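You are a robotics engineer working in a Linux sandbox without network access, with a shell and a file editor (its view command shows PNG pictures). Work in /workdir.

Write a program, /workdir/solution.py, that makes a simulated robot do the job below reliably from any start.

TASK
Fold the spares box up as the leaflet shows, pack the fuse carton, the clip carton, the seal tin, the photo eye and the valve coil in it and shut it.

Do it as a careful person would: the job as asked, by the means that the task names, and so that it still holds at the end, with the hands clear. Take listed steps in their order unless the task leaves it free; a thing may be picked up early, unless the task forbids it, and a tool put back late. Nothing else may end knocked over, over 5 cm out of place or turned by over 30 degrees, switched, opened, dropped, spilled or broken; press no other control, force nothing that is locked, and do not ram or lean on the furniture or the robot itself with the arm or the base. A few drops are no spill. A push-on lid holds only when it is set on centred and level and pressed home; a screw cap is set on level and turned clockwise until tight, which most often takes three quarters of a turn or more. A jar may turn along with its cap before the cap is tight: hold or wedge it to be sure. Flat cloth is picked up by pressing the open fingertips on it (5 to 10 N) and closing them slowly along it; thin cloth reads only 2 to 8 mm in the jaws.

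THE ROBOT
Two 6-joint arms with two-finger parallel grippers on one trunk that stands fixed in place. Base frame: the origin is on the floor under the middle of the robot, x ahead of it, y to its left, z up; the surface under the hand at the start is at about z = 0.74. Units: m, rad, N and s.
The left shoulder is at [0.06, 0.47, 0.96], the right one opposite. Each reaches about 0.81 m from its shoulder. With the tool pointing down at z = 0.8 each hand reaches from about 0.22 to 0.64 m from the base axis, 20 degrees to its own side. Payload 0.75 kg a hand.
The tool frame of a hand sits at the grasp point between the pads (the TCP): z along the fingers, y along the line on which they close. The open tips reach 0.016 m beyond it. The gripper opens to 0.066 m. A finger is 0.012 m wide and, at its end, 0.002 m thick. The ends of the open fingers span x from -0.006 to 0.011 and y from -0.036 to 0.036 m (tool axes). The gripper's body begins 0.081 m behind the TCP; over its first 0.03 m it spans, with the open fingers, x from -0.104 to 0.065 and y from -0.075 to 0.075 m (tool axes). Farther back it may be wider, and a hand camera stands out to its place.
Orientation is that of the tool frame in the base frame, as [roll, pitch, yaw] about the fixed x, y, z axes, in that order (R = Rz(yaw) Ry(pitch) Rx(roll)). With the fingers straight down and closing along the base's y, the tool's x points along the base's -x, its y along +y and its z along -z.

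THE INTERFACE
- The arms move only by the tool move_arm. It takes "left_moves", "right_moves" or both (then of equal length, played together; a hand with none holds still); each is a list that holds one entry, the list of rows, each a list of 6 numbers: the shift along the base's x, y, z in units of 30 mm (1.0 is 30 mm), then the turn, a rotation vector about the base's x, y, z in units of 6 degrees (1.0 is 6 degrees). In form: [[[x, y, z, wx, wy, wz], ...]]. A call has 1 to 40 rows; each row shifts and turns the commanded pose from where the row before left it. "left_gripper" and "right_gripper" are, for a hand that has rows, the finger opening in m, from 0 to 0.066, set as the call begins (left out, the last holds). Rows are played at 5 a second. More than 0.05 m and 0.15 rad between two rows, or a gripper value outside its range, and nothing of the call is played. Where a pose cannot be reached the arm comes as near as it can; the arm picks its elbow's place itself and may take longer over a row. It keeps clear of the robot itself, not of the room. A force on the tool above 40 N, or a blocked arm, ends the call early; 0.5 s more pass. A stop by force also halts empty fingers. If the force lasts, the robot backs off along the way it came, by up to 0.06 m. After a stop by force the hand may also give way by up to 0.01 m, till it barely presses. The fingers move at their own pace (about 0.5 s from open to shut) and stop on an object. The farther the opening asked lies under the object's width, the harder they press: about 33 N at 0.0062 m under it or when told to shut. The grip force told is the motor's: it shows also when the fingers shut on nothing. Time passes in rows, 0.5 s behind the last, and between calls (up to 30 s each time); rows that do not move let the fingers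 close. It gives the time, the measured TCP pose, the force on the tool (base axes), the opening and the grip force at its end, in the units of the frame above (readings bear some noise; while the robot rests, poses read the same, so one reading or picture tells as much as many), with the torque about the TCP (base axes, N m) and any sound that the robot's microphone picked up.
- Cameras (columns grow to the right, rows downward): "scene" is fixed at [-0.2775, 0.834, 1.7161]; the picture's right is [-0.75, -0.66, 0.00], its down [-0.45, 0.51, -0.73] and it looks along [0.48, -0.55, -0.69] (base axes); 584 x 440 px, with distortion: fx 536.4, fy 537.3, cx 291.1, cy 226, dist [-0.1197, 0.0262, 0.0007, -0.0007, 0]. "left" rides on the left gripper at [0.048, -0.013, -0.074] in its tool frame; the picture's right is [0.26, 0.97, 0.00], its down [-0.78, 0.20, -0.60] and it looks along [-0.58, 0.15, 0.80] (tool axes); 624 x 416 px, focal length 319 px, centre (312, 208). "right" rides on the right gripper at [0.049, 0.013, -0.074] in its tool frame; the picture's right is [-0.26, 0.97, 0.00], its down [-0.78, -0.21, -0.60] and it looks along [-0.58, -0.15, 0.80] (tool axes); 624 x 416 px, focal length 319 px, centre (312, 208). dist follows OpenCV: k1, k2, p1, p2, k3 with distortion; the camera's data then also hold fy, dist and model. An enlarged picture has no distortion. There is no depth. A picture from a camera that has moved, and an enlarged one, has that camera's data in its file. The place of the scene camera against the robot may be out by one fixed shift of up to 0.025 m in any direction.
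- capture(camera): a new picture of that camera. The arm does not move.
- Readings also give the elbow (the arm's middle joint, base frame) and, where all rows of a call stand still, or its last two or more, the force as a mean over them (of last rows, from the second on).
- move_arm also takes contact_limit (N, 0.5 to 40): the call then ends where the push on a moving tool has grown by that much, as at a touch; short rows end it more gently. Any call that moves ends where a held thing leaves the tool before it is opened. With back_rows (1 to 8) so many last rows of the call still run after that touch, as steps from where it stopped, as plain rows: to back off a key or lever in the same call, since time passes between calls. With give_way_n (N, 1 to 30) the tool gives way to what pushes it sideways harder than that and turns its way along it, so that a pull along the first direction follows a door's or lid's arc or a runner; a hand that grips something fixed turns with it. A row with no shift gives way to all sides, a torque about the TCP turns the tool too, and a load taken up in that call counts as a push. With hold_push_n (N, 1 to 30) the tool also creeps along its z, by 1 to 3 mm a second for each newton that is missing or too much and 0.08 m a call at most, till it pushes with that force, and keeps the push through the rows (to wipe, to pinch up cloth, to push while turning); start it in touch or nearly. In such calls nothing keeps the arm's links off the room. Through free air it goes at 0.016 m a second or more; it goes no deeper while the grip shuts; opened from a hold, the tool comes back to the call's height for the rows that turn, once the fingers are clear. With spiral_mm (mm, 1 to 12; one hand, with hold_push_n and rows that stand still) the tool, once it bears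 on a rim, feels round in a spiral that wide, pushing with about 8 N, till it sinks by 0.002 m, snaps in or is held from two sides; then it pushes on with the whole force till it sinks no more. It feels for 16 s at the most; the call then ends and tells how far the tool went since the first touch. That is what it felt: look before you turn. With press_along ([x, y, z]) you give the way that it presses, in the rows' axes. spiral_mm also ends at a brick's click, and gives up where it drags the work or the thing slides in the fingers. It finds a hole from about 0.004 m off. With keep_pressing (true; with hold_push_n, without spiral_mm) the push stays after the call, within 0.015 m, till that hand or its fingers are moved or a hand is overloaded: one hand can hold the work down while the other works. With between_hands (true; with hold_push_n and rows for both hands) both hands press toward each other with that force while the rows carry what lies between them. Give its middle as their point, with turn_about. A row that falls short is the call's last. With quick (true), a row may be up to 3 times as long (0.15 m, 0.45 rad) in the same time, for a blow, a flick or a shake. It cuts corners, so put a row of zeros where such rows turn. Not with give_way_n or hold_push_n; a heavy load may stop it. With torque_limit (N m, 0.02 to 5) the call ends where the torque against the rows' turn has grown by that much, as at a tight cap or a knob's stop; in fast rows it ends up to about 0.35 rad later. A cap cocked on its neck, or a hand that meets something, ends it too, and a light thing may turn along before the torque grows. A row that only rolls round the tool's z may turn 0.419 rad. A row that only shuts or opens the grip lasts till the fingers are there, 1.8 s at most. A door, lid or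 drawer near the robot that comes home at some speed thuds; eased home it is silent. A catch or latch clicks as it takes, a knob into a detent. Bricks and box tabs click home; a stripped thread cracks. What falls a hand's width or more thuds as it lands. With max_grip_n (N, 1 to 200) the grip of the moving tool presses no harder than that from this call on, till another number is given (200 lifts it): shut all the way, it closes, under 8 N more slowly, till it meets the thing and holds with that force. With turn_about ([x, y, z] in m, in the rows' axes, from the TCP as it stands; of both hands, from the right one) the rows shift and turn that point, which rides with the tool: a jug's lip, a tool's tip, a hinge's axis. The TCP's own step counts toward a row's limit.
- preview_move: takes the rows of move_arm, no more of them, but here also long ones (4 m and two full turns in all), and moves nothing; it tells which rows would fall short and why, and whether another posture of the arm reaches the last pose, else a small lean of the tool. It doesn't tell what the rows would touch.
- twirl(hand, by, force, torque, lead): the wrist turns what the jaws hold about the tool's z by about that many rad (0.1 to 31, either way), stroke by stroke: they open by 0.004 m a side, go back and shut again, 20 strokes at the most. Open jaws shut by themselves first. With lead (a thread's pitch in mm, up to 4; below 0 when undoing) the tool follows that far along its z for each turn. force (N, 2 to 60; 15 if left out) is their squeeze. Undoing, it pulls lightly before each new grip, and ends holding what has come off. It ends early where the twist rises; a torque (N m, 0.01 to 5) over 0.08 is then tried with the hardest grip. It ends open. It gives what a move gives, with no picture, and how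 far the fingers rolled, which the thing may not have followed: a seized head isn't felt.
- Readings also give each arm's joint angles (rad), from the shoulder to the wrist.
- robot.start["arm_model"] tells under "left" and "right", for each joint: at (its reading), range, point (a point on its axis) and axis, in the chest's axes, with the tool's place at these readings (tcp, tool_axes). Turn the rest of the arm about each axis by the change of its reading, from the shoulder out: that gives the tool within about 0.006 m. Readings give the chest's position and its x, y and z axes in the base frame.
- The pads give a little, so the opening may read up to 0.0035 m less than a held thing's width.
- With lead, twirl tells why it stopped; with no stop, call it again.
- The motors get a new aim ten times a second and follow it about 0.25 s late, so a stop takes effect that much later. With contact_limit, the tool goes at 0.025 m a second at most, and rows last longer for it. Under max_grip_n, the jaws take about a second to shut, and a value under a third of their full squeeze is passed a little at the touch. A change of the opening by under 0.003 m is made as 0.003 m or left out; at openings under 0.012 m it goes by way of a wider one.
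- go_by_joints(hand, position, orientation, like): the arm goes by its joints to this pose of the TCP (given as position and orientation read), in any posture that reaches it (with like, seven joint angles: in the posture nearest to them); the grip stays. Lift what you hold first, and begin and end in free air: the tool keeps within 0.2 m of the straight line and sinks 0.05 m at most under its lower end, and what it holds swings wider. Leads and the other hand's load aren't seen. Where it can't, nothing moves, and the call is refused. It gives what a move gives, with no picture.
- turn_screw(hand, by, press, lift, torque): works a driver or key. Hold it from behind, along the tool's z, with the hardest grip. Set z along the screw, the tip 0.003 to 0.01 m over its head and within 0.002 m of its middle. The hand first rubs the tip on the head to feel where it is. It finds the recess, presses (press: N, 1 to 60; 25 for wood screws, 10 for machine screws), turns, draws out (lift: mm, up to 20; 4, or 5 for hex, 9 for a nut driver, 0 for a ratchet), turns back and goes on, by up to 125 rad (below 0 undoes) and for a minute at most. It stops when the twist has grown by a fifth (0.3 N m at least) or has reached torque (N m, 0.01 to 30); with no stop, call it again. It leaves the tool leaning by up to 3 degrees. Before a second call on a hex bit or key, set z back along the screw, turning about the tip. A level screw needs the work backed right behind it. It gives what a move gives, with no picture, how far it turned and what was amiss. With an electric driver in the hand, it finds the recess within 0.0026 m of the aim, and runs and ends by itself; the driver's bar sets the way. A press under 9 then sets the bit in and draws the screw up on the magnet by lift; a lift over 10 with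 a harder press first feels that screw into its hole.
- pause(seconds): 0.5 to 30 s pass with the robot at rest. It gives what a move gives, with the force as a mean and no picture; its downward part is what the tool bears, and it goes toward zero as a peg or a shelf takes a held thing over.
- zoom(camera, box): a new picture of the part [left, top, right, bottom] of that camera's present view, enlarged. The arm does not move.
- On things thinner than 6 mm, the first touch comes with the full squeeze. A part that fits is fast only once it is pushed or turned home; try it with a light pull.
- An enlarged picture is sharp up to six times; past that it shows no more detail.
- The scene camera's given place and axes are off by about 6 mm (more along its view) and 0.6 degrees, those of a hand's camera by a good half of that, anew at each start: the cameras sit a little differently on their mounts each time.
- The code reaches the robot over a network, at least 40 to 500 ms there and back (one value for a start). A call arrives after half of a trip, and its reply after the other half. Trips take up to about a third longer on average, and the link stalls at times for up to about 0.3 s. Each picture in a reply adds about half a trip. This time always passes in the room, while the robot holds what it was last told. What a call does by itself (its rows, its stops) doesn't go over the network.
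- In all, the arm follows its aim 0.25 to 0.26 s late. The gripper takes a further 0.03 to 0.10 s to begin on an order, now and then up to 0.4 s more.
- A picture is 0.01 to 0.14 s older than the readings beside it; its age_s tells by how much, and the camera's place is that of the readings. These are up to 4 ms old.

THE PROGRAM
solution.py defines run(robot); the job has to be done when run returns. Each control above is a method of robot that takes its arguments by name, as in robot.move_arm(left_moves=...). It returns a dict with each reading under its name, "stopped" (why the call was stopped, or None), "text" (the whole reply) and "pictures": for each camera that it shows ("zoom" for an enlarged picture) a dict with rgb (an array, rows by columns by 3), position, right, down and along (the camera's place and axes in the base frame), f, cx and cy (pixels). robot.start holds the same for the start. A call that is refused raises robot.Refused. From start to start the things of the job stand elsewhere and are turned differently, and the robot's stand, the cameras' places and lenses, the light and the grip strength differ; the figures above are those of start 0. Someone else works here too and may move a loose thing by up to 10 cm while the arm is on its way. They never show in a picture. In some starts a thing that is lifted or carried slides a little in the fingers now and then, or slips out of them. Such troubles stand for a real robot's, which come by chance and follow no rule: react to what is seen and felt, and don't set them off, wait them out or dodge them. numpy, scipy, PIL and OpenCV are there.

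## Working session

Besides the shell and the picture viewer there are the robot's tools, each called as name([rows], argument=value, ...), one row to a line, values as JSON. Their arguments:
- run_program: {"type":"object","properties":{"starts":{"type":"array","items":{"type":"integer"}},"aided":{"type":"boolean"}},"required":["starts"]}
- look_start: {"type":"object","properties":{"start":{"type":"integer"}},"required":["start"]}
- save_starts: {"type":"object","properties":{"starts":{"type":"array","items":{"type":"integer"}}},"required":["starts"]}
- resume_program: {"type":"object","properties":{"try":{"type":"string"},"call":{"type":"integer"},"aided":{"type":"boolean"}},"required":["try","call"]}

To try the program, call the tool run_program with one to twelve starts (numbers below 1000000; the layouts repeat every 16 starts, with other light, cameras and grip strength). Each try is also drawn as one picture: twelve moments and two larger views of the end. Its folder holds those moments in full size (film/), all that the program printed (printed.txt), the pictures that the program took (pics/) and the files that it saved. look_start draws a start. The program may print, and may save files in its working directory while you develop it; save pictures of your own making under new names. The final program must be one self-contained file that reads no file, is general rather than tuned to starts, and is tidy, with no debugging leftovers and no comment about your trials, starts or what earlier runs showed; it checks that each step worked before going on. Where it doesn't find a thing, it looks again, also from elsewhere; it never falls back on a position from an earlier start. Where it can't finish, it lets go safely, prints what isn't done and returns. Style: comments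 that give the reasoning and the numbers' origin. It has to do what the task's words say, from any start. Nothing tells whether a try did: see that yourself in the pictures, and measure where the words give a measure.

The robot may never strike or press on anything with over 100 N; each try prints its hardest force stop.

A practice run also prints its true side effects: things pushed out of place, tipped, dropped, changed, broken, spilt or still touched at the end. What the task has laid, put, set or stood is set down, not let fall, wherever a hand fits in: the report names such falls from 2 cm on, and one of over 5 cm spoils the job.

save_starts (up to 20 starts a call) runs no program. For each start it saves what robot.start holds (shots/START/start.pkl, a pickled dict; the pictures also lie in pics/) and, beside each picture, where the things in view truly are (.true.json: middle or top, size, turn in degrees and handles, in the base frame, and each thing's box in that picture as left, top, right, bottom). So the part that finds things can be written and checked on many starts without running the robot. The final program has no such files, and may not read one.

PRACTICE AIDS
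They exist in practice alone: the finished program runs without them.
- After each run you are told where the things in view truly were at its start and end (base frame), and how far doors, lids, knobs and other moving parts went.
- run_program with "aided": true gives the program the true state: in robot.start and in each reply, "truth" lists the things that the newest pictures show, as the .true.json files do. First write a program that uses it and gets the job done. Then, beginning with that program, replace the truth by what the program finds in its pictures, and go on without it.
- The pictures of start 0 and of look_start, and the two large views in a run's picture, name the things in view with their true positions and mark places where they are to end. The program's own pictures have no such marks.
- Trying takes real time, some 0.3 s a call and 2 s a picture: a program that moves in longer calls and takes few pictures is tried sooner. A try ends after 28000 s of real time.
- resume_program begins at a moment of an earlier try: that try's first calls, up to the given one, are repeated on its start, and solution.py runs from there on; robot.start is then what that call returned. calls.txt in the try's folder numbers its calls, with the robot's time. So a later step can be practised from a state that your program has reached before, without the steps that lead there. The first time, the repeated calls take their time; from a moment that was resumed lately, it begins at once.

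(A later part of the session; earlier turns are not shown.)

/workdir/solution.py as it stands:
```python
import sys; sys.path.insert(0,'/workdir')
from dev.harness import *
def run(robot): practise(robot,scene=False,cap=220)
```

```bash
cd /workdir; cat src/g_fold.py
```

```text
# ----------------------------------------------------------------------------------- folding

KEPT = 0.595  # share of the held angle that a crease keeps after HOLD seconds
HOLD = 6.5
LIFTED = 4.5  # an edge this high lets a fingertip under it
# Press and squeeze (N) and tilt of the fingertips' line, for one pinch after another. The
# press must hold the inner tip in place by friction while the squeeze holds the edge.
PINCHES = [(22, 10, 0), (24, 12, -0.6), (24, 12, 0.6), (24, 14, 0)]

# A panel that lies flat, in box axes: a point of its hinge, the ways out to its edge and along
# the hinge toward the working arm, its depth, the side for the hand's camera.
Flat = namedtuple('Flat', 'hinge out along depth camera')


def pinch_pose(box, arm, flat, inner, turn, width):
    return leaning_pose(box, arm, inner, flat.out * sind(turn) - UP * cosd(turn),
                        flat.out * cosd(turn) + UP * sind(turn), width, flat.camera, flat.along)


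def pinch(bench, arm, flat, turn, attempt):
    """Raise a flat panel's edge, under which no finger fits yet.

    One fingertip presses just inside the crease, the other stands on the table against the
    edge. The hand squeezes the panel between them and rolls about the inner tip.
    """
    box, out = bench.box, flat.out
    press, squeeze, rock = PINCHES[attempt % len(PINCHES)]
    width = min(OPEN, flat.depth + 13)
    level = rock - np.degrees(CARD / width)  # the outer tip stands lower by the card's thickness
    inner = flat.hinge + out * (flat.depth + 5 - width) + (CARD + 0.5) * UP

    def push(down):
        return -down * UP - 4 * box.along(out)  # the inward 4 N keep the outer tip at the edge

    bench.travel(arm, pinch_pose(box, arm, flat, inner + 8 * UP, level, width), width)
    bench.settle(arm, 1)
    arm.touch = TIP
    path = arm.line(pinch_pose(box, arm, flat, inner, level, width), 4)
    bench.play({arm: path + path[-1:]}, push={arm: np.outer((0, 0.35, 0.7, 1), -5 * UP)})
    inner = inner - 7 * out
    bench.play({arm: arm.line(pinch_pose(box, arm, flat, inner, level, width), 4)}, push={arm: push(5)})
    bench.play({arm: [arm.aim] * 2}, push={arm: [push(0.6 * press), push(press)]}, take_up=False)
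    bench.squeeze(arm, width - 20, squeeze)

    held = arm.width
    inner = inner + out * (width - held) / 2
    arm.touch = apply(inverse(pinch_pose(box, arm, flat, inner, level, held)), box.point(inner))
    steps = int(turn / 4.5)
    for k, angle in enumerate(np.linspace(0, turn, steps + 1)[1:], 1):
        x, z = held + 2 - flat.depth * (1 - cosd(angle)), flat.depth * sind(angle)  # from tip to edge
        roll = level + np.degrees(np.arctan2(z, x))
        T = pinch_pose(box, arm, flat, inner, roll, np.hypot(x, z) - 2)
        bench.play({arm: arm.follow([T])}, push={arm: push(press + 6)}, max_grip_n=squeeze + min(4, angle / 4))
        press -= max(0, arm.force[2] - 27)  # well under the force stop
        if arm.width < held - 12:  # the edge has slipped off; what it gained so far is kept
            break
        if k in (steps // 2, steps - 2, steps):
            bench.pause(2.5)
    # The press comes off first, and the fingers open before they roll back.
    bench.play({arm: arm.follow([lifted(T, 1), lifted(T, 3)])}, take_up=False, learn=False)
    back = [pinch_pose(box, arm, flat, inner + height * UP, share * roll, width)
            for share, height in ((1, 6), (1, 8), (0.7, 10), (0.4, 12), (0, 14))]
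    bench.play({arm: arm.follow(back)}, {arm: width}, max_grip_n=200)


def sweep_pose(box, arm, flat, angle, tilt, off=0):
    """The open hand's outer finger behind the panel, its tip 12 mm past the edge."""
    out = flat.out
    outward, inside = out * cosd(angle) + UP * sind(angle), UP * cosd(angle) - out * sind(angle)
    edge = flat.hinge + CARD / 2 * (UP - inside) + flat.depth * outward
    pad = tilt + 6  # the pads lean back by 6 degrees
    tip = edge - 12 * (out * sind(pad) + UP * cosd(pad) if angle < 90 - pad else outward)
    tip[2] = max(tip[2], 2.5)
    return leaning_pose(box, arm, tip + off * out, -out * sind(tilt) - UP * cosd(tilt),
                        UP * sind(tilt) - out * cosd(tilt), OPEN, flat.camera, flat.along, 5)


def sweep(bench, arm, flat, start, end, tilt):
    """Push a raised panel over to the angle end, hold it there and let it come back gently."""
    box = bench.box

    def poses(angles, off=0):
        return [sweep_pose(box, arm, flat, angle, tilt, off) for angle in angles]

    bench.travel(arm, *poses([start], 8), OPEN)
    bench.go(arm, *poses([start], 4), within=2)
    arm.touch = apply(inverse(*poses([90])), box.point(flat.hinge + (flat.depth - 12) * UP))
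    angles = np.linspace(start, end, int((end - start) / 7) + 2)
    # The crease takes 4 N at the edge, and it takes as much again to wedge the finger under.
    forces = [box.along(4 * UP * cosd(a) - 4 * flat.out * (sind(a) + max(0, 1 - a / 60))) for a in angles]
    bench.play({arm: arm.follow(poses(angles))}, push={arm: forces})
    bench.pause(HOLD)
    bench.play({arm: arm.follow(poses(np.linspace(end, 0.45 * end, 7)))}, learn=False)


def fold_flat(bench, name, flat, end, place, spots, panel, stands, tilt=8):
    """Fold a flat panel until it stands within the range given; the arm at that end works."""
    arm, look_at = bench.arm_at(end), flat.hinge[1] + 15 * end
    held = [min(160, (stands[0] + 6) / KEPT)]
    pinches = count()

    def hands(box):
        inner = flat.hinge - 12 * flat.out + CARD * UP
        return ([sweep_pose(box, arm, flat, angle, tilt) for angle in np.linspace(15, held[0], 5)]
                + [pinch_pose(box, arm, flat, inner + height * UP, 29, OPEN) for height in (0, 10)])

    def step(_):
        bench.set_up(name, end, look_at, *place, spots, hands, panel, [{name: 90}, {name: held[0]}])
        angle = bench.box.angles[name]
        if flat.depth * sind(angle) < LIFTED:
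            pinch(bench, arm, flat, 36, next(pinches))
            bench.see(end, look_at, {name: 8})
            return
        sweep(bench, arm, flat, angle, held[-1], tilt)
        bench.see(end, look_at, {name: KEPT * held[-1]})
        short = stands[0] + 3 - bench.box.angles[name]
        held.append(held[-1] + np.clip(short / KEPT, 0, 6) * (short < 30))

    bench.until(lambda: bench.box.angles[name] >= stands[0] + 2 - len(held), step, 10, bench.recheck(end, look_at, name))


def edge_place(bench, u, reach):
    """The x of the box that puts an edge that far from its middle where it can be pinched."""
    return bench.near_x + reach if u == NEAR else 510 - reach


def fold_side(bench, u):
    flat = Flat(vec(u * SIDE_X, -55, 0), u * X, -Y, SIDE_HEIGHT, -Y)
    spots = [(u * x, y) for x in (-10, 15, 40) for y in (45, 62)]
    fold_flat(bench, side(u), flat, FRONT, (edge_place(bench, u, SIDE_X + SIDE_HEIGHT), -35), spots, 'base', (86, 95))


def fold_wing(bench, u):
    flat = Flat(vec(u * WING_X, 253, 0), u * X, Y, WING_DEPTH, u * Y)
    spots = [(u * x, y) for x in (-15, 5, 25) for y in (165, 178)]
    fold_flat(bench, wing(u), flat, BACK, (edge_place(bench, u, WING_X + WING_DEPTH), -60), spots, 'lid', (89, 100))


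def fold_flap(bench):
    """Short of square, so that it later springs against the front wall and holds the lid shut."""
    flat = Flat(vec(0, FLAP_Y, 0), Y, -X, FLAP_DEPTH, -X)
    spots = [(x, y) for x in (-45, -20, 0, 20, 45) for y in (160, 172)]
    fold_flat(bench, 'flap', flat, BACK, (360, -60), spots, 'lid', (68, 84), tilt=25)


def ear_pose(box, u, v, flip, angle, stand, height=28):
    """Fingers from above on both faces of an ear, 46 mm from its hinge; stand: the side's angle."""
    up = u * X * cosd(stand) + UP * sind(stand)
    outward = v * Y * cosd(angle) + (UP * cosd(stand) - u * X * sind(stand)) * sind(angle)
    return grip_pose(box, vec(u * SIDE_X, v * EAR_Y, CARD / 2) + height * up + 46 * outward, -up, flip * outward)


def fold_ear(bench, u, v):
    """An ear is gripped and turned by the wrist, as a mere push would bend its side instead."""
    name, arm, held = ear(u, v), bench.arm_at(v), 152

    def flip(box, u):
        return max((1, -1), key=lambda f: min(arm.ease(ear_pose(box, u, v, f, a, 89)) for a in (0, held)))

    def hands(box):
        return [ear_pose(box, k, v, flip(box, k), a, 85) for k in (NEAR, FAR) for a in (0, 50, 100, held)]

    def step(attempt):
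        spots = [(x, -v * y) for x in (-25, 0, 25) for y in (45, 65, 95)]
        bench.set_up(('ears', v), v, 80 * v, 360, 32 if v == BACK else -52, spots, hands)
        box = bench.box
        start, stand, way, end = max(0, box.angles[name]), box.angles[side(u)], flip(box, u), held + 4 * attempt

        def at(angle, stand=89, height=28):  # the side is kept square: bent outward, it would stay so
            return ear_pose(box, u, v, way, angle, stand, height)

        bench.travel(arm, at(start, stand, 62), 40)
        bench.go(arm, at(start, stand), within=2)
        bench.squeeze(arm, 0, 15)
        bench.play({arm: arm.follow([at(a, np.interp(a - start, (0, 20), (stand, 89)))
                                     for a in np.linspace(start, end, 22)])})
        bench.settle(arm, 2, 2)
        bench.pause(HOLD + 0.5)
        bench.play({arm: arm.follow([at(a) for a in np.linspace(end, KEPT * end, 9)])})
        bench.play({arm: [arm.aim] + arm.line(at(KEPT * end, height=62))}, {arm: 20}, max_grip_n=200)
        bench.see(v, 80 * v, {name: KEPT * end, side(u): stand})

    bench.until(lambda: bench.box.angles[name] > 78, step, 4, bench.recheck(v, 80 * v, name, side(u)))


INNER_WALL = Flat(vec(0, 55 - EDGE_Y, 0), -Y, -X, 55, -X)  # bends at both creases of the wall top
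FRONT_CREASES = ('front wall', 'wall top', 'inner wall')


def front_state(box):
    """The front wall's angle, and the roll of the inner wall against it."""
    front, top, inner = (box.angles[name] for name in FRONT_CREASES)
    return front, top + inner


def front_angles(front, roll):
    return dict(zip(FRONT_CREASES, (front, roll / 2, roll / 2)))


def front_ray(angle):
    return ray(angle) * (1, -1, 1)


PUSH_OPENING = 50


def push_pose(box, arm, front, roll, r, off=0):
    """The outer fingertip behind the inner wall, r from its hinge. At first it lies flat, as a wedge."""
    slope, depth = front + roll, EDGE_Y - INNER_Y
    tilt = np.interp(slope, (50, 130), (38, 8))
    edge = on_inner_wall(front, roll, depth, np.interp(roll, (35, 100), (0.3, 0.72)))
    tip = edge - (depth - r) * front_ray(max(slope, 84 - tilt))
    tip[2] = max(tip[2], 2.5)
    return leaning_pose(box, arm, tip - off * Y, -front_ray(90 - tilt), -front_ray(-tilt), PUSH_OPENING, -X, -X)


# Stages of rolling the inner wall over: the roll, the front wall's angle, the hand's tilt and
# the play left to the finger outside.
ROLL_STAGES = np.array([(60, 84, 47, 2), (75, 84, 36, 2), (90, 84, 23, 1), (105, 86, 12, 1), (120, 89, 2, 0),
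                        (135, 90, -4, 0), (150, 90, -7, 0), (162, 90, -10, 1)])


def roll_pose(box, arm, front, roll):
    """One fingertip on the inner wall, the other outside the front wall. Also gives the opening."""
    tilt, play = (np.interp(roll, ROLL_STAGES[:, 0], column) for column in ROLL_STAGES.T[2:])
    width = (on_inner_wall(90, roll, 39, 0.7)[1] + END_Y + CARD / 2 + play) / cosd(tilt)
    tilt = min(50, tilt + 90 - front)
    closing = front_ray(180 - tilt)
    outer = on_inner_wall(front, roll, 39, 0.7) - width * closing
    return leaning_pose(box, arm, outer, -front_ray(90 - tilt), closing, width, -X, -X), width


def push_front(bench, arm, r, stages, back):
    """Set the fingertip at r and push through the stages: front wall, roll, r and force.

    A fingertip that slid toward the hinge would buckle the inner crease, so r only grows.
    """
    box = bench.box
    start = (*np.maximum(front_state(box), 0), r, 0)
    way = [start] + [stage for stage in stages if sum(stage[:2]) > sum(start[:2]) + 10]

    def play(states):
        """The push is square to the wall, at last straight down; the wedge takes 2 N more."""
        forces = [box.along(force * front_ray(min(front + roll + 80, 265)) + 2 * Y * max(0, 1 - front / 40))
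                  for front, roll, _, force in states]
        bench.play({arm: arm.follow([push_pose(box, arm, *state[:3]) for state in states])}, push={arm: forces})

    bench.travel(arm, lifted(push_pose(box, arm, *start[:3], 22), 5), PUSH_OPENING)
    bench.settle(arm, 2)
    bench.go(arm, push_pose(box, arm, *start[:3], 2), within=2)
    arm.touch = TIP - PUSH_OPENING / 2 * np.sign(arm.aimed()[:3, 1] @ box.along(Y)) * Y
    for a, b in zip(way, way[1:]):
        play(np.linspace(a, b, 5)[1:])
    bench.pause(HOLD)
    play(np.vstack([np.linspace(a, b, 5)[1:] for a, b in zip([way[-1], *back], back)]))
    bench.relax(arm)


def raise_front(bench, arm):
    roll = front_state(bench.box)[1] + 12  # the two upper creases give that much and spring back
    stages = [(front, roll, 36 + front / 30, 2.5) for front in (15, 35, 55, 75, 90)]
    push_front(bench, arm, 36, stages, [(42, roll - 12, 39, 0)])


def crease_wall_top(bench, arm):
    """Of two creases this close together, the one that gave first would take all the bending.

    Only a push near them loads the lower one so much more (by a third) that it is the one to
    give. Ears stand up to 3 mm too high and the wall top would shove them in, so the front wall
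    leans back while the inner wall comes down on them.
    """
    roll = front_state(bench.box)[1] + 8
    stages = [(72, roll, 16, 2), (90, roll + 5, 17, 4), (90, 55, 18, 10), (90, 68, 19, 10), (87, 82, 20, 10),
              (85, 96, 21, 10), (86, 110, 22, 10), (89, 122, 23, 10), (90, 132, 24, 10)]
    push_front(bench, arm, 16, stages, [(85, 80, 24, 2), (42, 65, 24, 0)])


def lock_tabs(bench, arm):
    """Shut the fingers on both walls and push the tabs down. Tells whether they clicked.

    The tabs drag over the base, so the inner wall has to rise by their length before it can
    drop into the slots. Rocking the hand shifts it against the front wall either way.
    """
    clicks = bench.clicks

    def rocked(T, angle):
        return turn_about(apply(T, TIP), np.radians(angle) * bench.box.hand * bench.box.along(X)) @ T

    for _ in range(6):
        if arm.width > 12:
            bench.go(arm, shifted(rocked(arm.tool(), 3), bench.box.along((0, -1, 1))), width=0, learn=False)
    bench.squeeze(arm, 0, 16)
    top = arm.aimed()
    for depth in (3, 6, 9, 12):
        if bench.clicks < clicks + 2:
            bench.go(arm, lifted(rocked(top, -depth), -depth), learn=False, max_grip_n=16)
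    bench.relax(arm)
    return bench.clicks > clicks


def roll_front(bench, arm):
    """Stand the front wall against the ears, roll the inner wall over them and lock it."""
    box = bench.box
    front, roll = front_state(box)

    def roll_through(stages):
        for angle, stand, *_ in stages:
            T, width = roll_pose(box, arm, stand, angle)
            bench.go(arm, T, 6, width, push={arm: np.zeros(3)}, max_grip_n=200)

    def arc(start, end):
        bench.play({arm: arm.follow([roll_pose(box, arm, *state)[0] for state in np.linspace(start, end, 8)])})

    bench.travel(arm, *roll_pose(box, arm, front - 12, roll - 8))
    bench.settle(arm, 2)
    arc((front - 12, roll - 8), (82, roll))
    for _ in range(3):
        roll_through(ROLL_STAGES[ROLL_STAGES[:, 0] > roll + 5])
        if lock_tabs(bench, arm):
            bench.squeeze(arm, 30, 200)
            return True
        # The sprung wall would hook a finger that left upward, so the hand goes back as it came.
        roll = 90
        roll_through(ROLL_STAGES[ROLL_STAGES[:, 0] >= roll][-2::-1])
    arc((84, roll), (40, roll))
    return False


def fold_front(bench):
    arm, pinches = bench.arm_at(FRONT), count()

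    def hands(box):
        return ([push_pose(box, arm, 90, 110, 22), pinch_pose(box, arm, INNER_WALL, vec(0, -129, CARD), 42, OPEN)]
                + [roll_pose(box, arm, 90, roll)[0] for roll in (75, 105, 150)])

    def step(_):
        bench.set_up('front wall', FRONT, -110, 370, -20, list(product((-15, 0, 15), (20, 35, 50))), hands)
        front, roll = front_state(bench.box)
        if on_inner_wall(front, roll, EDGE_Y - INNER_Y, 0.5)[2] < LIFTED:
            pinch(bench, arm, INNER_WALL, 45, next(pinches))
            bench.see(FRONT, -130, front_angles(1, 8))
        elif front < 35:
            raise_front(bench, arm)
            bench.see(FRONT, -110, front_angles(52, roll))
        elif roll < 58:
            crease_wall_top(bench, arm)
            bench.see(FRONT, -110, front_angles(52, 75))
        else:
            clicked = roll_front(bench, arm)
            bench.see(FRONT, -80, front_angles(90, 180) if clicked else front_angles(55, 105))

    def locked():  # nothing but its tabs would keep the inner wall rolled this far
        front, roll = front_state(bench.box)
        return front > 80 and roll > 160

    bench.until(locked, step, 10, bench.recheck(FRONT, -100, *FRONT_CREASES))
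```

```bash
cd /workdir; cat src/h_pack.py src/i_lid.py src/j_run.py
```

```text
# ----------------------------------------------------------------------------------- packing

GRIP_FORCE = 12.0  # holds several times a part's weight and spares the light cartons
GRIP_HEIGHT = 8.0  # fingertips just under a part's middle

Move = namedtuple('Move', 'arm grip goal')  # grip: the tool's pose in the part's frame


def part_points(lie):
    rim = corners(lie.size)[1::2]
    return apply(lie.pose, np.linspace(rim[:, None], rim[None], 7).reshape(-1, 3))


def note_parts(bench, view):
    """Note where the view shows parts, and return those."""
    seen = {part: lie for part in PARTS if (lie := measure_part(view, part))}
    bench.lies.update(seen)
    return seen


def look_about(bench, target, distance):
    arm = bench.left if target[1] > 0 else bench.right
    bench.withdraw(bench.other(arm))
    return bench.views(arm, target, unit(X + 0.6 * unit((target - arm.shoulder) * (1, 1, 0))), distance)


def find_part(bench, part):
    """Look where it was last seen, then all over the table, then all over from other sides."""
    spots = [vec(x, way * y, 0) for x, y in ((360, 350), (520, 300), (270, 300), (320, 490), (560, 480), (620, 150), (380, 100))
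             for way in (-1, 1)]
    last = bench.lies.pop(part, None)
    if last:
        spots = [last.pose[:3, 3], *sorted(spots, key=lambda spot: length(spot - last.pose[:3, 3]))]
    for sides in (1, 3):
        for spot in spots:
            for view in islice(look_about(bench, spot, 330), sides):
                if part in note_parts(bench, view):
                    return
    raise Trouble(f'the {part.name} is not to be found')


def obstacles_to(bench, part):
    card = bench.box.cloud()
    return np.vstack([card[card[:, 2] > 5]] + [part_points(lie) for p, lie in bench.lies.items() if p != part])


def grips(lie):
    """Grips across the part's breadth: upright ones first, and those that stay off the far things."""
    ranked = []
    for lean, roll, yaw in product(range(-36, 37, 12), (0, 8, -8, 15, -15), range(0, 360, 30 if is_round(lie.size) else 180)):
        R = rotation(np.radians(yaw) * UP) @ rotation(np.radians(roll) * X) @ rotation(np.radians(lean) * Y)
        R = R @ tool_axes(-UP, X)
        grip = pose(R, (GRIP_HEIGHT + abs(roll) / 6) * UP - R @ TIP)
        beyond = max(0, apply(lie.pose @ grip, BODY_POINTS)[:, 0].max() - 600)  # the leaflet stands there
        ranked.append((abs(lean) + 3 * abs(roll) + beyond / 3, grip))
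    return [grip for _, grip in sorted(ranked, key=lambda entry: entry[0])]


def plan_move(bench, part, goals):
    """An arm and a grip that serve where the part lies and at one of the goals; or None."""
    lie, obstacles = bench.lies[part], obstacles_to(bench, part)

    def works(arm, T):
        return (min(arm.ease(T), arm.ease(lifted(T, 75))) > 0 and apply(T, BODY_POINTS)[:, 0].min() > ROBOT_FRONT
                and clearance(T, lie.size[1] + 7, obstacles) > 0)

    for grip, arm in product(grips(lie), sorted(bench.arms, key=lambda arm: -arm.side * lie.pose[1, 3])):
        if works(arm, lie.pose @ grip):
            goal = next((goal for goal in goals if works(arm, goal @ grip)), None)
            if goal is not None:
                return Move(arm, grip, goal)
    return None


def holds(arm, lie):
    return abs(arm.width - (lie.size[1] - 1.5)) < 4  # the pads give, so it reads up to 3.5 mm less


def pick_up(bench, part, move):
    """Grip the part, unless a last look from just above shows that it has been moved."""
    arm, lie = move.arm, bench.lies[part]
    T, obstacles = lie.pose @ move.grip, obstacles_to(bench, part)
    openings = [w for w in (OPEN, lie.size[1] + 16) if clearance(T, w, obstacles) > 4]
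    width = min(OPEN, max(openings, default=lie.size[1] + 8))
    bench.make_room(bench.other(arm), [backed(T, 65), lifted(move.goal @ move.grip, 70)])
    bench.travel(arm, backed(T, 65), OPEN)
    seen = measure_part(bench.view(arm), part)
    if not seen or seen.size != lie.size:
        find_part(bench, part)
        return False
    # A round part has no yaw, and the others look the same after half a turn.
    turn = 0 if is_round(lie.size) else wrapped(2 * difference(lie.pose, seen.pose)[5]) / 2
    bench.lies[part] = Lie(pose(rotation(turn * UP) @ lie.pose[:3, :3], seen.pose[:3, 3]), lie.size)
    if length(difference(lie.pose, seen.pose)[:3]) > 12 or abs(turn) > 0.25:
        return False
    T = bench.lies[part].pose @ move.grip
    bench.go(arm, backed(T, 25), width=width, within=1.5)
    bench.go(arm, T, 6, within=1.5)
    bench.squeeze(arm, 0, GRIP_FORCE)
    if not holds(arm, lie):
        raise Trouble(f'the {part.name} was not between the fingers')
    return True


def move_part(bench, part, move, height):
    """Pick the part up, carry it at that height, set it down at the goal and see how it lies."""
    if not pick_up(bench, part, move):
        return
    arm, lie, T = move.arm, bench.lies[part], move.goal @ move.grip
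    above, = arm.follow([lifted(T, height)])
    bench.lies[part] = lie
    bench.go(arm, lifted(arm.aimed(), height), 10)
    if holds(arm, lie):
        bench.play({arm: arm.glide(arm.aim, above) + [above]}, take_up=False)
        bench.settle(arm, 1.5)
    if holds(arm, lie):
        bench.lies[part] = Lie(move.goal, lie.size)
        bench.go(arm, lifted(T, 10), 8, within=1.5)
        bench.go(arm, T, 4, within=1)
        bench.squeeze(arm, lie.size[1] + 7, 200)
        bench.go(arm, backed(T, 75), 10)
        bench.squeeze(arm, OPEN, 200)
        if part in note_parts(bench, bench.view(arm)):
            return
    find_part(bench, part)


def work_area(bench):
    """Points over which the blank will pass as it is turned square and moved about."""
    start, goal = bench.box.place, bench.squared_place(MIDDLE_X, -35)
    places = [*np.linspace(start, goal, 6), *(bench.squared_place(x, y) for x in (360, 425) for y in (-85, 40))]
    return np.vstack([bench.box.changed(place=place).cloud()[::3] for place in places]) * (1, 1, 0)


def is_aside(area, point):
    return length(area - point).min() > 52  # half a part's diagonal, and room for the blank to stray


def shows_table(view, point):
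    points = point + np.vstack([np.c_[radius * AROUND, np.zeros(len(AROUND))] for radius in (15, 30, 45)])
    return view.sample(view.project(apply(inverse(view.camera), points)))[3].mean() > 0.95


def put_aside(bench, part, area):
    """Move the part to a bare spot beside the work area, where its arm reaches it well."""
    way = np.sign(bench.lies[part].pose[1, 3])
    spots = [vec(x, way * y, 0) for y in (370, 430, 465) for x in (400, 315, 485, 360, 440, 280)]
    for view in look_about(bench, vec(400, way * 430, 0), 360):
        note_parts(bench, view)
        others = [lie.pose[:3, 3] for p, lie in bench.lies.items() if p != part]
        bare = [spot for spot in spots if is_aside(area, spot) and shows_table(view, spot)
                and all(length(spot - other) > 80 for other in others)]
        move = plan_move(bench, part, [on_table(*spot[:2], yaw) for spot in bare for yaw in np.arange(12) * np.pi / 6])
        if move:
            return move_part(bench, part, move, 40)
    raise Trouble(f'the {part.name} cannot be moved')


def clear_work_area(bench):
    area = work_area(bench)
    for part in PARTS:
        if part not in bench.lies:
            find_part(bench, part)
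    for part in sorted(PARTS, key=lambda part: -abs(bench.lies[part].pose[1, 3])):
        bench.until(lambda: part in bench.lies and is_aside(area, bench.lies[part].pose[:3, 3]),
                    lambda _: put_aside(bench, part, area), 5, lambda: find_part(bench, part))


def slot_poses(box, part):
    """Lengthwise along y, either way round. The doubled front wall shifts the rows back by 3.5 mm."""
    x, row = part.slot
    middle = box.point((x, 3.5 + 36 * row * box.hand, CARD))
    return [pose(rotation((box.place[2] + turn) * UP), middle) for turn in (np.pi / 2, -np.pi / 2)]


def is_packed(bench, part):
    """In its slot, and so clear of where the wings and the flap come down."""
    if part not in bench.lies:
        return False
    lie = bench.lies[part]
    points = apply(inverse(bench.box.frame()), part_points(lie))
    off = difference(lie.pose, slot_poses(bench.box, part)[0])
    return length(off[:2]) < 12 and (abs(points - (0, 3.5, 0)) < (82, 76, 45)).all()


def place_box(bench):
    """Square in the middle, where it stays for packing and shutting."""
    bench.set_up('packing', FRONT, -40, MIDDLE_X, 0, [(0, 0), (0, 30)], lambda box: [], turned=4)
    bench.withdraw(*bench.arms)


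def pack(bench, part):
    def step(_):
        move = plan_move(bench, part, slot_poses(bench.box, part))
        if move:
            move_part(bench, part, move, 70)  # over the walls, which are 56 mm high
            bench.see(BACK if move.arm is bench.arm_at(BACK) else FRONT, 0)
        else:
            put_aside(bench, part, work_area(bench))

    def look_again():
        bench.see(FRONT, -40)
        find_part(bench, part)

    find_part(bench, part)
    bench.until(lambda: is_packed(bench, part), step, 6, look_again)
# ---------------------------------------------------------------------------------- shutting
# The lid's crease stays sprung, and so does the flap's. Once the flap is behind the front
# wall the two springs hold each other. Until then one hand has to pin the box against the
# lid's spring, and then the two hands take the box between them.


def wing_grip_pose(box, back, lid, off=0):
    """On both faces of the near wing, which is the only handle on the flat lid."""
    outward = ray(np.interp(back + lid, (0, 60), (70, 115)))
    return grip_pose(box, on_lid(back, lid, 85, 22) + off * outward - (WING_X - 2) * X, -outward, Y)


def lid_pose(box, back, lid, r, tilt, width=0, off=0):
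    """A fingertip behind the lid, r from its hinge; the hand is tilted back."""
    tip = on_lid(back, lid, 154.6, -2.5) - (154.6 - r) * ray(max(back + lid, 117 - tilt))
    return finger_pose(box, tip + off * Y, -ray(90 - tilt), ray(-tilt), width, -X)


def back_corner_pose(box, lid, play):
    """One fingertip on the lid and the other behind the back wall. Also gives the opening."""
    tip = on_lid(90, lid, 50, -2.5)
    y = END_Y + CARD / 2 + play - tip[1]
    z = min(tip[2] - 38, np.sqrt(65 ** 2 - y ** 2), 1.15 * y)
    return lid_pose(box, 90, lid, 50, np.degrees(np.arctan2(z, y)), np.hypot(y, z)), np.hypot(y, z)


def front_corner_pose(box, lid, slope, width):
    """One fingertip on the lid and the other, sloping down from it, before the flap."""
    closing = 90 + lid + slope
    return finger_pose(box, on_lid(90, lid, 125, -2.5), ray(closing + 90), ray(closing), width, -X)


def wall_top_pose(box):
    """Shut fingertips on the front wall, with the hand lying back out of the lid's way."""
    return grip_pose(box, vec(0, -77, 56) + 5 * ray(45), vec(0, 1, -1), vec(0, 1, 1))


def lift_lid(bench, arm):
    """Crease the back wall far enough for a finger to get under the lid."""
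    box = bench.box
    back, lid = box.angles['back wall'], box.angles['lid']
    bench.travel(arm, wing_grip_pose(box, back, lid, 38), 35)
    bench.go(arm, wing_grip_pose(box, back, lid), within=2)
    bench.squeeze(arm, 0, 15)
    arm.touch = TIP
    states = [(angle, min(angle / 3, 8)) for angle in np.linspace(back, 58, 16)]
    bench.play({arm: arm.follow([wing_grip_pose(box, *state) for state in states])},
               push={arm: [box.along(3 * ray(angle + 40)) for angle, _ in states]})
    bench.pause(HOLD)
    bench.play({arm: arm.follow([wing_grip_pose(box, *state) for state in np.linspace((58, 8), (22, 6), 8)])})
    bench.play({arm: [arm.aim] + arm.line(wing_grip_pose(box, 22, 6, 48))}, {arm: 30}, max_grip_n=200)


def lower_lid(bench, arm):
    """Push the back wall up, and the lid over until its flap hangs before the front wall."""
    box = bench.box
    back, lid = box.angles['back wall'], box.angles['lid']
    bench.travel(arm, lid_pose(box, back, lid, 122, 38, off=22), 0)
    backs = np.linspace(back, 90, 16)
    lids = np.maximum(lid, np.interp(backs, (back, back + 15, 90), (lid, 12, 26)))
    bench.play({arm: arm.follow([lid_pose(box, b, l, 123, 38) for b, l in zip(backs, lids)])})
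    bench.pause(4)
    bench.play({arm: arm.follow([lid_pose(box, 90, *state) for state in np.linspace((26, 123, 38), (45, 60, 42), 10)])})
    for angle, play in ((48, 8), (57, 4), (66, 2)):
        T, width = back_corner_pose(box, angle, play)
        bench.go(arm, T, 6, width)
    bench.settle(arm, 1)


def tuck_flap(bench, front, back):
    """The front hand bends the flap in past square and brings it down behind the front wall."""
    box = bench.box
    bench.pins.clear()
    bench.play({front: [front.aim] * 2 + front.line(backed(lifted(front.aimed(), 3), 70), 10)})
    bench.go(front, backed(front_corner_pose(box, 66, 40, 64), 50), width=64)
    bench.go(front, front_corner_pose(box, 66, 40, 64), 8)
    for lid, slope, width in ((68, 46, 48), (68, 52, 35), (73, 52, 35), (79, 52, 35), (81, 20, 60), (86, 20, 60), (91, 20, 60)):
        T, opening = back_corner_pose(box, lid - 2, 1)
        bench.play({front: front.line(front_corner_pose(box, lid, slope, width), 5), back: back.line(T, 5)},
                   {front: width, back: opening})
    bench.pause(HOLD)
    for arm in (back, front):
        bench.play({arm: [arm.aim] + arm.line(backed(arm.aimed(), 60), 8)}, {arm: OPEN})


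def see_lid(bench):
    """From low behind, where a lid that stands ajar shows against the table."""
    bench.see(BACK, 0, {'back wall': 90, 'lid': 90}, slants=(50, 42, 35))


def is_shut(box):
    back, lid = box.angles['back wall'], box.angles['lid']
    return back > 83 and back + lid > 175


def shut_lid(bench):
    front, back = bench.arm_at(FRONT), bench.arm_at(BACK)

    def step(_):
        if front not in bench.pins:
            bench.withdraw(back)
            bench.press(front, wall_top_pose(bench.box), 16)
            bench.pins[front] = 'lid'
        angles = bench.box.angles
        if on_lid(angles['back wall'], angles['lid'], FLAP_Y - LID_Y)[2] < 42:
            lift_lid(bench, back)
            bench.see(BACK, 170, {'back wall': 18, 'lid': 8})
            return
        lower_lid(bench, back)
        tuck_flap(bench, front, back)
        bench.box = bench.box.changed({'back wall': 90, 'lid': 90, 'flap': 90})
        bench.withdraw(front, back)
        see_lid(bench)

    bench.until(lambda: is_shut(bench.box), step, 6, bench.recheck(BACK, 100, 'back wall', 'lid'))


def press_home(bench):
    """On the seam between lid and wall top, which brings both down level."""
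    arm = bench.arm_at(FRONT)
    bench.press(arm, pressing_pose(arm, bench.box.point((0, -75, 56)), 10), 22)
    bench.pause(3)
    bench.withdraw(arm)
    see_lid(bench)
    shut_lid(bench)
# ----------------------------------------------------------------------------------- the job

STEPS = [('find the blank', Bench.calibrate),
         ('clear the work area', clear_work_area),
         *[(f'fold up the {side(u)}', fold_side, u) for u in (FAR, NEAR)],
         *[(f'turn in the {ear(u, v)}', fold_ear, u, v) for v in (BACK, FRONT) for u in (NEAR, FAR)],
         ('raise and lock the front wall', fold_front),
         *[(f'crease the {wing(u)}', fold_wing, u) for u in (NEAR, FAR)],
         ('crease the flap', fold_flap),
         ('set the box square', place_box),
         *[(f'pack the {part.name}', pack, part) for part in PARTS],
         ('shut the lid', shut_lid),
         ('press it home', press_home)]


def run(robot):
    bench = Bench(robot)
    for k, (what, step, *arguments) in enumerate(STEPS):
        try:
            step(bench, *arguments)
        except (Trouble, robot.Refused) as trouble:
            print(f'Could not {what}: {trouble}.')
            print('Not done:', '; '.join(what for what, *_ in STEPS[k:]))
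            break
    try:
        bench.let_go()
        for arm in bench.arms:
            bench.park(arm)
    except (Trouble, robot.Refused) as trouble:
        print(f'The hands are not clear: {trouble}.')
```

```bash
cd /workdir; cat dev/harness.py; cat dev/lg.sh dev/sol.sh; ls dev; ls runs/070_start3 | head -30
```

```text
"""practice harness: solution.py = 'from dev.harness import *; def run(robot): practise(robot, ...)'"""
import sys,os,pickle,time,traceback,gzip; sys.path.insert(0,'/workdir')
import numpy as np, kit
from kit import *
np.set_printoptions(linewidth=220,suppress=True,legacy='1.25')
S=dict(every={},bench=None,n=0,last={},shown={},oracle=False,gauge=np.zeros(3),seen=0,scene=True,step='')
class Counter:
    def __init__(s,robot): s._r=robot; s.start=robot.start; s.Refused=robot.Refused
    def __getattr__(s,k):
        f=getattr(s._r,k)
        def g(**kw):
            if S['n']>S.get('cap',1e9): S['cap']=1e9; raise RuntimeError('call cap')
            S['n']+=1; r=f(**kw); S['last']=r; S['every'].update(truth(r)); log_call(k,kw,r); return r
        return g
def log(*a):
    with open('log.txt','a') as f: print(*a,file=f)
def truth(r=None): return {t['name'].replace('spares box ','').replace('spares box','base'):t for t in (r or S['last']).get('truth',[])}
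def true_name(n,hand):
    for u,w in ((NEAR,'near'),(FAR,'far')):
        if n.startswith(w): return ('left' if u*hand<0 else 'right')+n[len(w):].replace('wing','lid wing')
    return 'lid flap' if n=='flap' else n
def true_angles(hand,t): return {n:t[true_name(n,hand)]['now'] for n in HINGES if true_name(n,hand) in t}
def true_place(box,t):
    A=[];B=[]
    for n,p in (('front wall',(0,-END_Y)),('back wall',(0,END_Y)),('near side',(-SIDE_X,0)),('far side',(SIDE_X,0))):
        if true_name(n,box.hand) in t: A.append((p[0]*box.hand,p[1])); B.append(1000*np.array(t[true_name(n,box.hand)]['pivot'][:2]))
    if len(A)<2: return None
    A=np.array(A);B=np.array(B); a=A-A.mean(0); b=B-B.mean(0)
    y=np.arctan2((a[:,0]*b[:,1]-a[:,1]*b[:,0]).sum(),(a*b).sum()); y=box.place[2]+wrapped(y-box.place[2])
    return np.r_[B.mean(0)-rotation(y*UP)[:2,:2]@A.mean(0),y]
def short(n): return ''.join(w[0] for w in n.split()) if ' ' in n else n
def log_call(kind,kw,r):
    b=S['bench']
    if b is None or kind in('capture','zoom'): return
    st=[f.name+':%d'%f.lineno for f in traceback.extract_stack() if f.filename.endswith('kit.py') and f.name not in('send','order','play','note','go','squeeze','pause','until','step','<lambda>','settle')]
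    if kind=='pause' and st and st[-1].startswith('photo'): return
    out='%d %.0fs %s'%(S['n'],r.get('clock',0),'>'.join(st[-2:]))+(' pause' if kind=='pause' else '')
    for a in b.arms:
        if a.name+'_moves' in kw:
            a.read(r); T=a.tool(); tips=apply(T,[low_corner(T[:3,:3])+k*a.width/2*Y for k in ((1,-1) if a.width>3 else (0,))])
            if b.box: tips=apply(inverse(b.box.frame()),tips)
            out+=' | %s %s e%.1f w%.0f/%.0f F%s'%(a.name[0],tips.ravel().round().astype(int).tolist(),length(difference(T,a.aimed())[:3]),a.width,r.get(a.name+'_grip_force',0),a.force.round().astype(int).tolist())
    if b.box:
        t=truth(r); now={short(n):round(v) for n,v in true_angles(b.box.hand,t).items()}
        if 'base' in t: now['B']=(*(np.array(t['base']['centre'])*1000).round().astype(int).tolist(),int(t['base']['yaw']),t['base']['tilt'])
        out+=' '+' '.join('%s=%s'%(k,v) for k,v in now.items() if S['shown'].get(k,0)!=v); S['shown'].update(now)
    log(out.replace(', ',','),r.get('heard') or '',('STOP '+r['stopped'][:70]) if r.get('stopped') else '')
def scene(b):
    t={**S['every'],**truth()}
    if S['scene'] and 'truth' in S['last']: t={**t,**truth(b.robot.capture(camera='scene'))}
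    return t
def zoom(b,p=(0,0,30),size=200):
    pic=S['scene_pic']; C=np.stack([pic['right'],pic['down'],pic['along']],1); c=C.T@((b.box.point(p)+TABLE_HEIGHT*UP)/1000-pic['position'])
    u,v=pic['f']*c[:2]/c[2]+(pic['cx'],pic['cy']); h=size/1000*pic['f']/c[2]
    b.robot.zoom(camera='scene',box=[int(max(0,u-h)),int(max(0,v-h*.75)),int(min(583,u+h)),int(min(439,v+h*.75))])
def dump(kind,**d):
    S['seen']+=1; os.makedirs('data',exist_ok=True); pickle.dump(d,open('data/%03d_%s.pkl'%(S['n'],kind),'wb'))
_init=View.__init__
def init(s,picture,arm,tint=None):
    _init(s,picture,arm,tint); s.raw=dict(picture=picture,camera=s.camera,tint=s.tint,arm=arm.name,q=s.q,errors=arm.errors); s.t=truth(); s.n=S['n']
    if type(S['robot']).__name__!='Fake': dump('view',raw=s.raw,truth=s.t,gauge=S['gauge'],step=S['step'],box=S['bench'].box)
View.__init__=init
_mb=kit.measure_box
def mb(view,box,unsure=()):
    if type(S['robot']).__name__=='Fake': return box
    found=_mb(view,box,unsure); t=scene(S['bench']); true=None
    if t:
        p=true_place(box,t); true=box.changed(true_angles(box.hand,t),None if p is None else p+S['gauge'])
    dump('box',view=view.n,box=box,unsure=list(unsure),true=true,found=found)
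    f=found or box; names=[n for n in HINGES if n in unsure or (true and abs(f.angles[n]-true.angles[n])>3)]
    log('  SEE',view.n,'ok' if found else 'NONE',(f.place*[1,1,57.3]).round(1),'err',((f.place-true.place)*[1,1,57.3]).round(1) if true else '',' '.join('%s %.0f'%(n,f.angles[n])+('(%.0f)'%true.angles[n] if true else '') for n in names))
    if S['oracle'] and true:
        true.angles={n:(v if abs(v)>0.8 else 0.0) for n,v in true.angles.items()}; return true
    return found
kit.measure_box=mb
_mp=kit.measure_part
def mp(view,part):
    if type(S['robot']).__name__=='Fake': return S['robot'].part(view,part)
    lie=_mp(view,part); t=view.t.get(part.name)
    if lie:
        e=''
        if t: e='err %s yaw %.0f'%((lie.pose[:2,3]-1000*np.array(t['centre'][:2])-S['gauge'][:2]).round(1),np.degrees(wrapped(2*(np.arctan2(lie.pose[1,0],lie.pose[0,0])-np.radians(t['yaw'])))/2))
        log('  PART',view.n,part.name,lie.pose[:2,3].round(),lie.size if lie.size!=part.size else '',e)
    return lie
kit.measure_part=mp
_sb=kit.sight_blank
def sb(view,box):
    if type(S['robot']).__name__=='Fake': return Sighting(view.arm,view.q,inverse(on_table(*S['robot'].place))@view.camera,np.eye(6)*1e-8,1-abs(box.hand-Box(S['robot'].place).hand)/2)
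    s=_sb(view,box); log('  BLANK',view.n,'share %.2f'%s.share,box.place.round(2)); return s
kit.sight_blank=sb
_tr=Trouble.__init__
def tri(s,*a):
    _tr(s,*a); log('  TROUBLE',a,[f.name+':%d'%f.lineno for f in traceback.extract_stack() if f.filename.endswith('kit.py')][-4:])
Trouble.__init__=tri
_see=Bench.see
def see(b,*a,**k):
    _see(b,*a,**k)
    if type(S['robot']).__name__!='Fake': checkpoint(b,'c%d'%S['n'],quiet=True)
Bench.see=see
def checkpoint(b,name,quiet=False):
    rb=b.robot; b.robot=None; pickle.dump((b,{k:S[k] for k in('n','gauge','scene_pic','shown')}),open('%s.ckpt'%name,'wb')); b.robot=rb; quiet or log('CKPT',name,'call',S['n'])
def begin(robot,resume=None,oracle=False,scene=True):
    S.update(robot=robot,oracle=oracle,scene=scene)
    if isinstance(resume,list):
        def off(c):
            b,d=pickle.load(open('/workdir/runs/%s/%s.ckpt'%c,'rb')); return sum(abs(a.q-np.array(robot.start[a.name+'_joint angles'])[JOINTS]).sum() for a in b.arms)
        resume=min(resume,key=off); print('resume',resume,round(off(resume),3))
    if resume:
        b,d=pickle.load(open('/workdir/runs/%s/%s.ckpt'%resume,'rb')); S.update(d); b.robot=Counter(robot)
    else: b=Bench(Counter(robot)); S['scene_pic']={k:v for k,v in robot.start['pictures']['scene'].items() if k!='rgb'}
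    S['bench']=b
    if type(robot).__name__=='Fake': robot.adopt(b)
    return b
def practise(robot,resume=None,first=0,last=99,oracle=False,scene=True,skip=(),cap=200):
    b=begin(robot,resume,oracle,scene); done=[]; T0=time.time()
    for k,(what,step,*args) in enumerate(STEPS):
        if k<first or k>last or k in skip: continue
        log('=====',k,what); S['step']=what; n=S['n']; S['cap']=n+cap; t0=time.time()
        try: step(b,*args)
        except Trouble as t:
            print('FAILED',k,what,t); break
        except Exception:
            print('CRASH',k,what,traceback.format_exc()[-700:]); break
        if k==0 and 'truth' in S['last']:
            p=true_place(b.box,{**S['every'],**globals()['scene'](b)}); S['gauge']=np.zeros(3) if p is None else b.box.place-p; log('gauge',S['gauge'].round(3),[a.errors.round(3) for a in b.arms])
        checkpoint(b,k+1); done.append('%d:%d'%(k,S['n']-n))
    S['cap']=1e9; print('real %.0f s'%(time.time()-T0),'calls',' '.join(done),'total',S['n'])
    if last==99:
        b.let_go()
        for a in b.arms: b.park(a)
        b.pause(10)
    if b.box: zoom(b)
    return b
#!/bin/bash
# dev/lg.sh RUN from to : compact log between call numbers
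f=$(ls -d /workdir/runs/$1*|head -1)/log.txt
awk -v a=$2 -v b=$3 '{ if ($1 ~ /^[0-9]+$/) n=$1+0; else if ($1=="SEE") n=$2+0; if (n>=a && n<=b) print }' $f | grep -v "PART" | sed -E 's/ [0-9]+s [a-z_]+:[0-9]+>/ /; s/:[0-9]+//; s/ \| / /; s/ +$//; s/STOP stopped in row/STOP/' | cut -c1-${4:-170}
#!/bin/bash
# dev/sol.sh "args of practise"
cd /workdir; python build.py dev
cat > solution.py <<F
import sys; sys.path.insert(0,'/workdir')
from dev.harness import *
def run(robot): practise(robot,$1)
F
__pycache__
boxes.py
cal11.pkl
cal2.pkl
crop.py
fake.py
fw.py
geom.py
harness.py
lg.sh
look.py
p.sh
parts.py
rect.py
show.py
sol.sh
start_poses.json
tops.py
v.py
v1.py
v2.py
v3.py
v4.py
v5.py
v6.py
v7.py
v8.py
1.ckpt
10.ckpt
11.ckpt
12.ckpt
13.ckpt
14.ckpt
15.ckpt
16.ckpt
17.ckpt
18.ckpt
19.ckpt
2.ckpt
20.ckpt
3.ckpt
4.ckpt
5.ckpt
6.ckpt
7.ckpt
8.ckpt
9.ckpt
c1002.ckpt
c1012.ckpt
c1020.ckpt
c1045.ckpt
c1053.ckpt
c1073.ckpt
c1083.ckpt
c1118.ckpt
c1145.ckpt
c1168.ckpt
```

```bash
cd /workdir; for s in 1 3 4 5 6 7 9 10 11 12 14 15; do echo "== $s: $(cat runs/070_start$s/printed.txt | tr '\n' ' ' | cut -c1-300)"; done
```

```text
== 1: CRASH 8 raise and lock the front wall ip_n=200)     ~~~~~~~~~^^^^^^^^^^^^^^^^^^^^^^^^^^^^^^^^^^^^^^^^^^^^^^^^^^^^^^^^^^   File "/workdir/kit.py", line 441, in play     stopped = self.order(orders, grip or {}, options)   File "/workdir/kit.py", line 424, in order     stopped = self.send(poses, grip, 
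== 3: real 3135 s calls 0:61 1:148 2:174 3:78 4:104 5:85 6:30 7:13 8:133 9:82 10:104 11:41 12:31 13:34 14:27 15:50 16:29 17:34 18:104 19:10 total 1372 
== 4: FAILED 1 clear the work area it springs back real 369 s calls 0:61 total 197 
== 5: real 2634 s calls 0:60 1:124 2:111 3:72 4:61 5:14 6:25 7:16 8:126 9:62 10:74 11:43 12:34 13:35 14:35 15:35 16:33 17:34 18:43 19:9 total 1046 
== 6: real 2265 s calls 0:61 1:98 2:82 3:44 4:52 5:14 6:47 7:12 8:94 9:64 10:45 11:48 12:18 13:32 14:33 15:57 16:34 17:35 18:45 19:9 total 924 
== 7: FAILED 13 pack the fuse carton it springs back real 1952 s calls 0:61 1:93 2:93 3:44 4:58 5:14 6:25 7:12 8:116 9:63 10:52 11:44 12:18 total 778 
== 9: CRASH 2 fold up the far side up=False)     ~~~~~~~~~^^^^^^^^^^^^^^^^^^^^^^^^^^^^^^^^^^^^^^^^^^^^^^^^^^^^^^^^^^   File "/workdir/kit.py", line 441, in play     stopped = self.order(orders, grip or {}, options)   File "/workdir/kit.py", line 424, in order     stopped = self.send(poses, grip, options) 
== 10: FAILED 13 pack the fuse carton the fuse carton cannot be moved real 2162 s calls 0:60 1:31 2:116 3:54 4:57 5:16 6:24 7:13 8:113 9:63 10:80 11:43 12:30 total 822 
== 11: real 2512 s calls 0:62 1:99 2:80 3:44 4:76 5:16 6:53 7:15 8:100 9:66 10:43 11:42 12:15 13:29 14:29 15:33 16:30 17:34 18:43 19:9 total 918 
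== 12: real 2448 s calls 0:61 1:143 2:69 3:43 4:51 5:13 6:26 7:12 8:96 9:63 10:95 11:50 12:33 13:34 14:34 15:35 16:34 17:33 18:45 19:8 total 978 
== 14: real 2535 s calls 0:61 1:106 2:108 3:46 4:54 5:13 6:25 7:12 8:94 9:64 10:52 11:44 12:31 13:39 14:37 15:31 16:32 17:37 18:43 19:9 total 938 
== 15: FAILED 13 pack the fuse carton it springs back real 1899 s calls 0:61 1:80 2:143 3:45 4:23 5:12 6:25 7:12 8:91 9:79 10:42 11:41 12:34 total 752 
```

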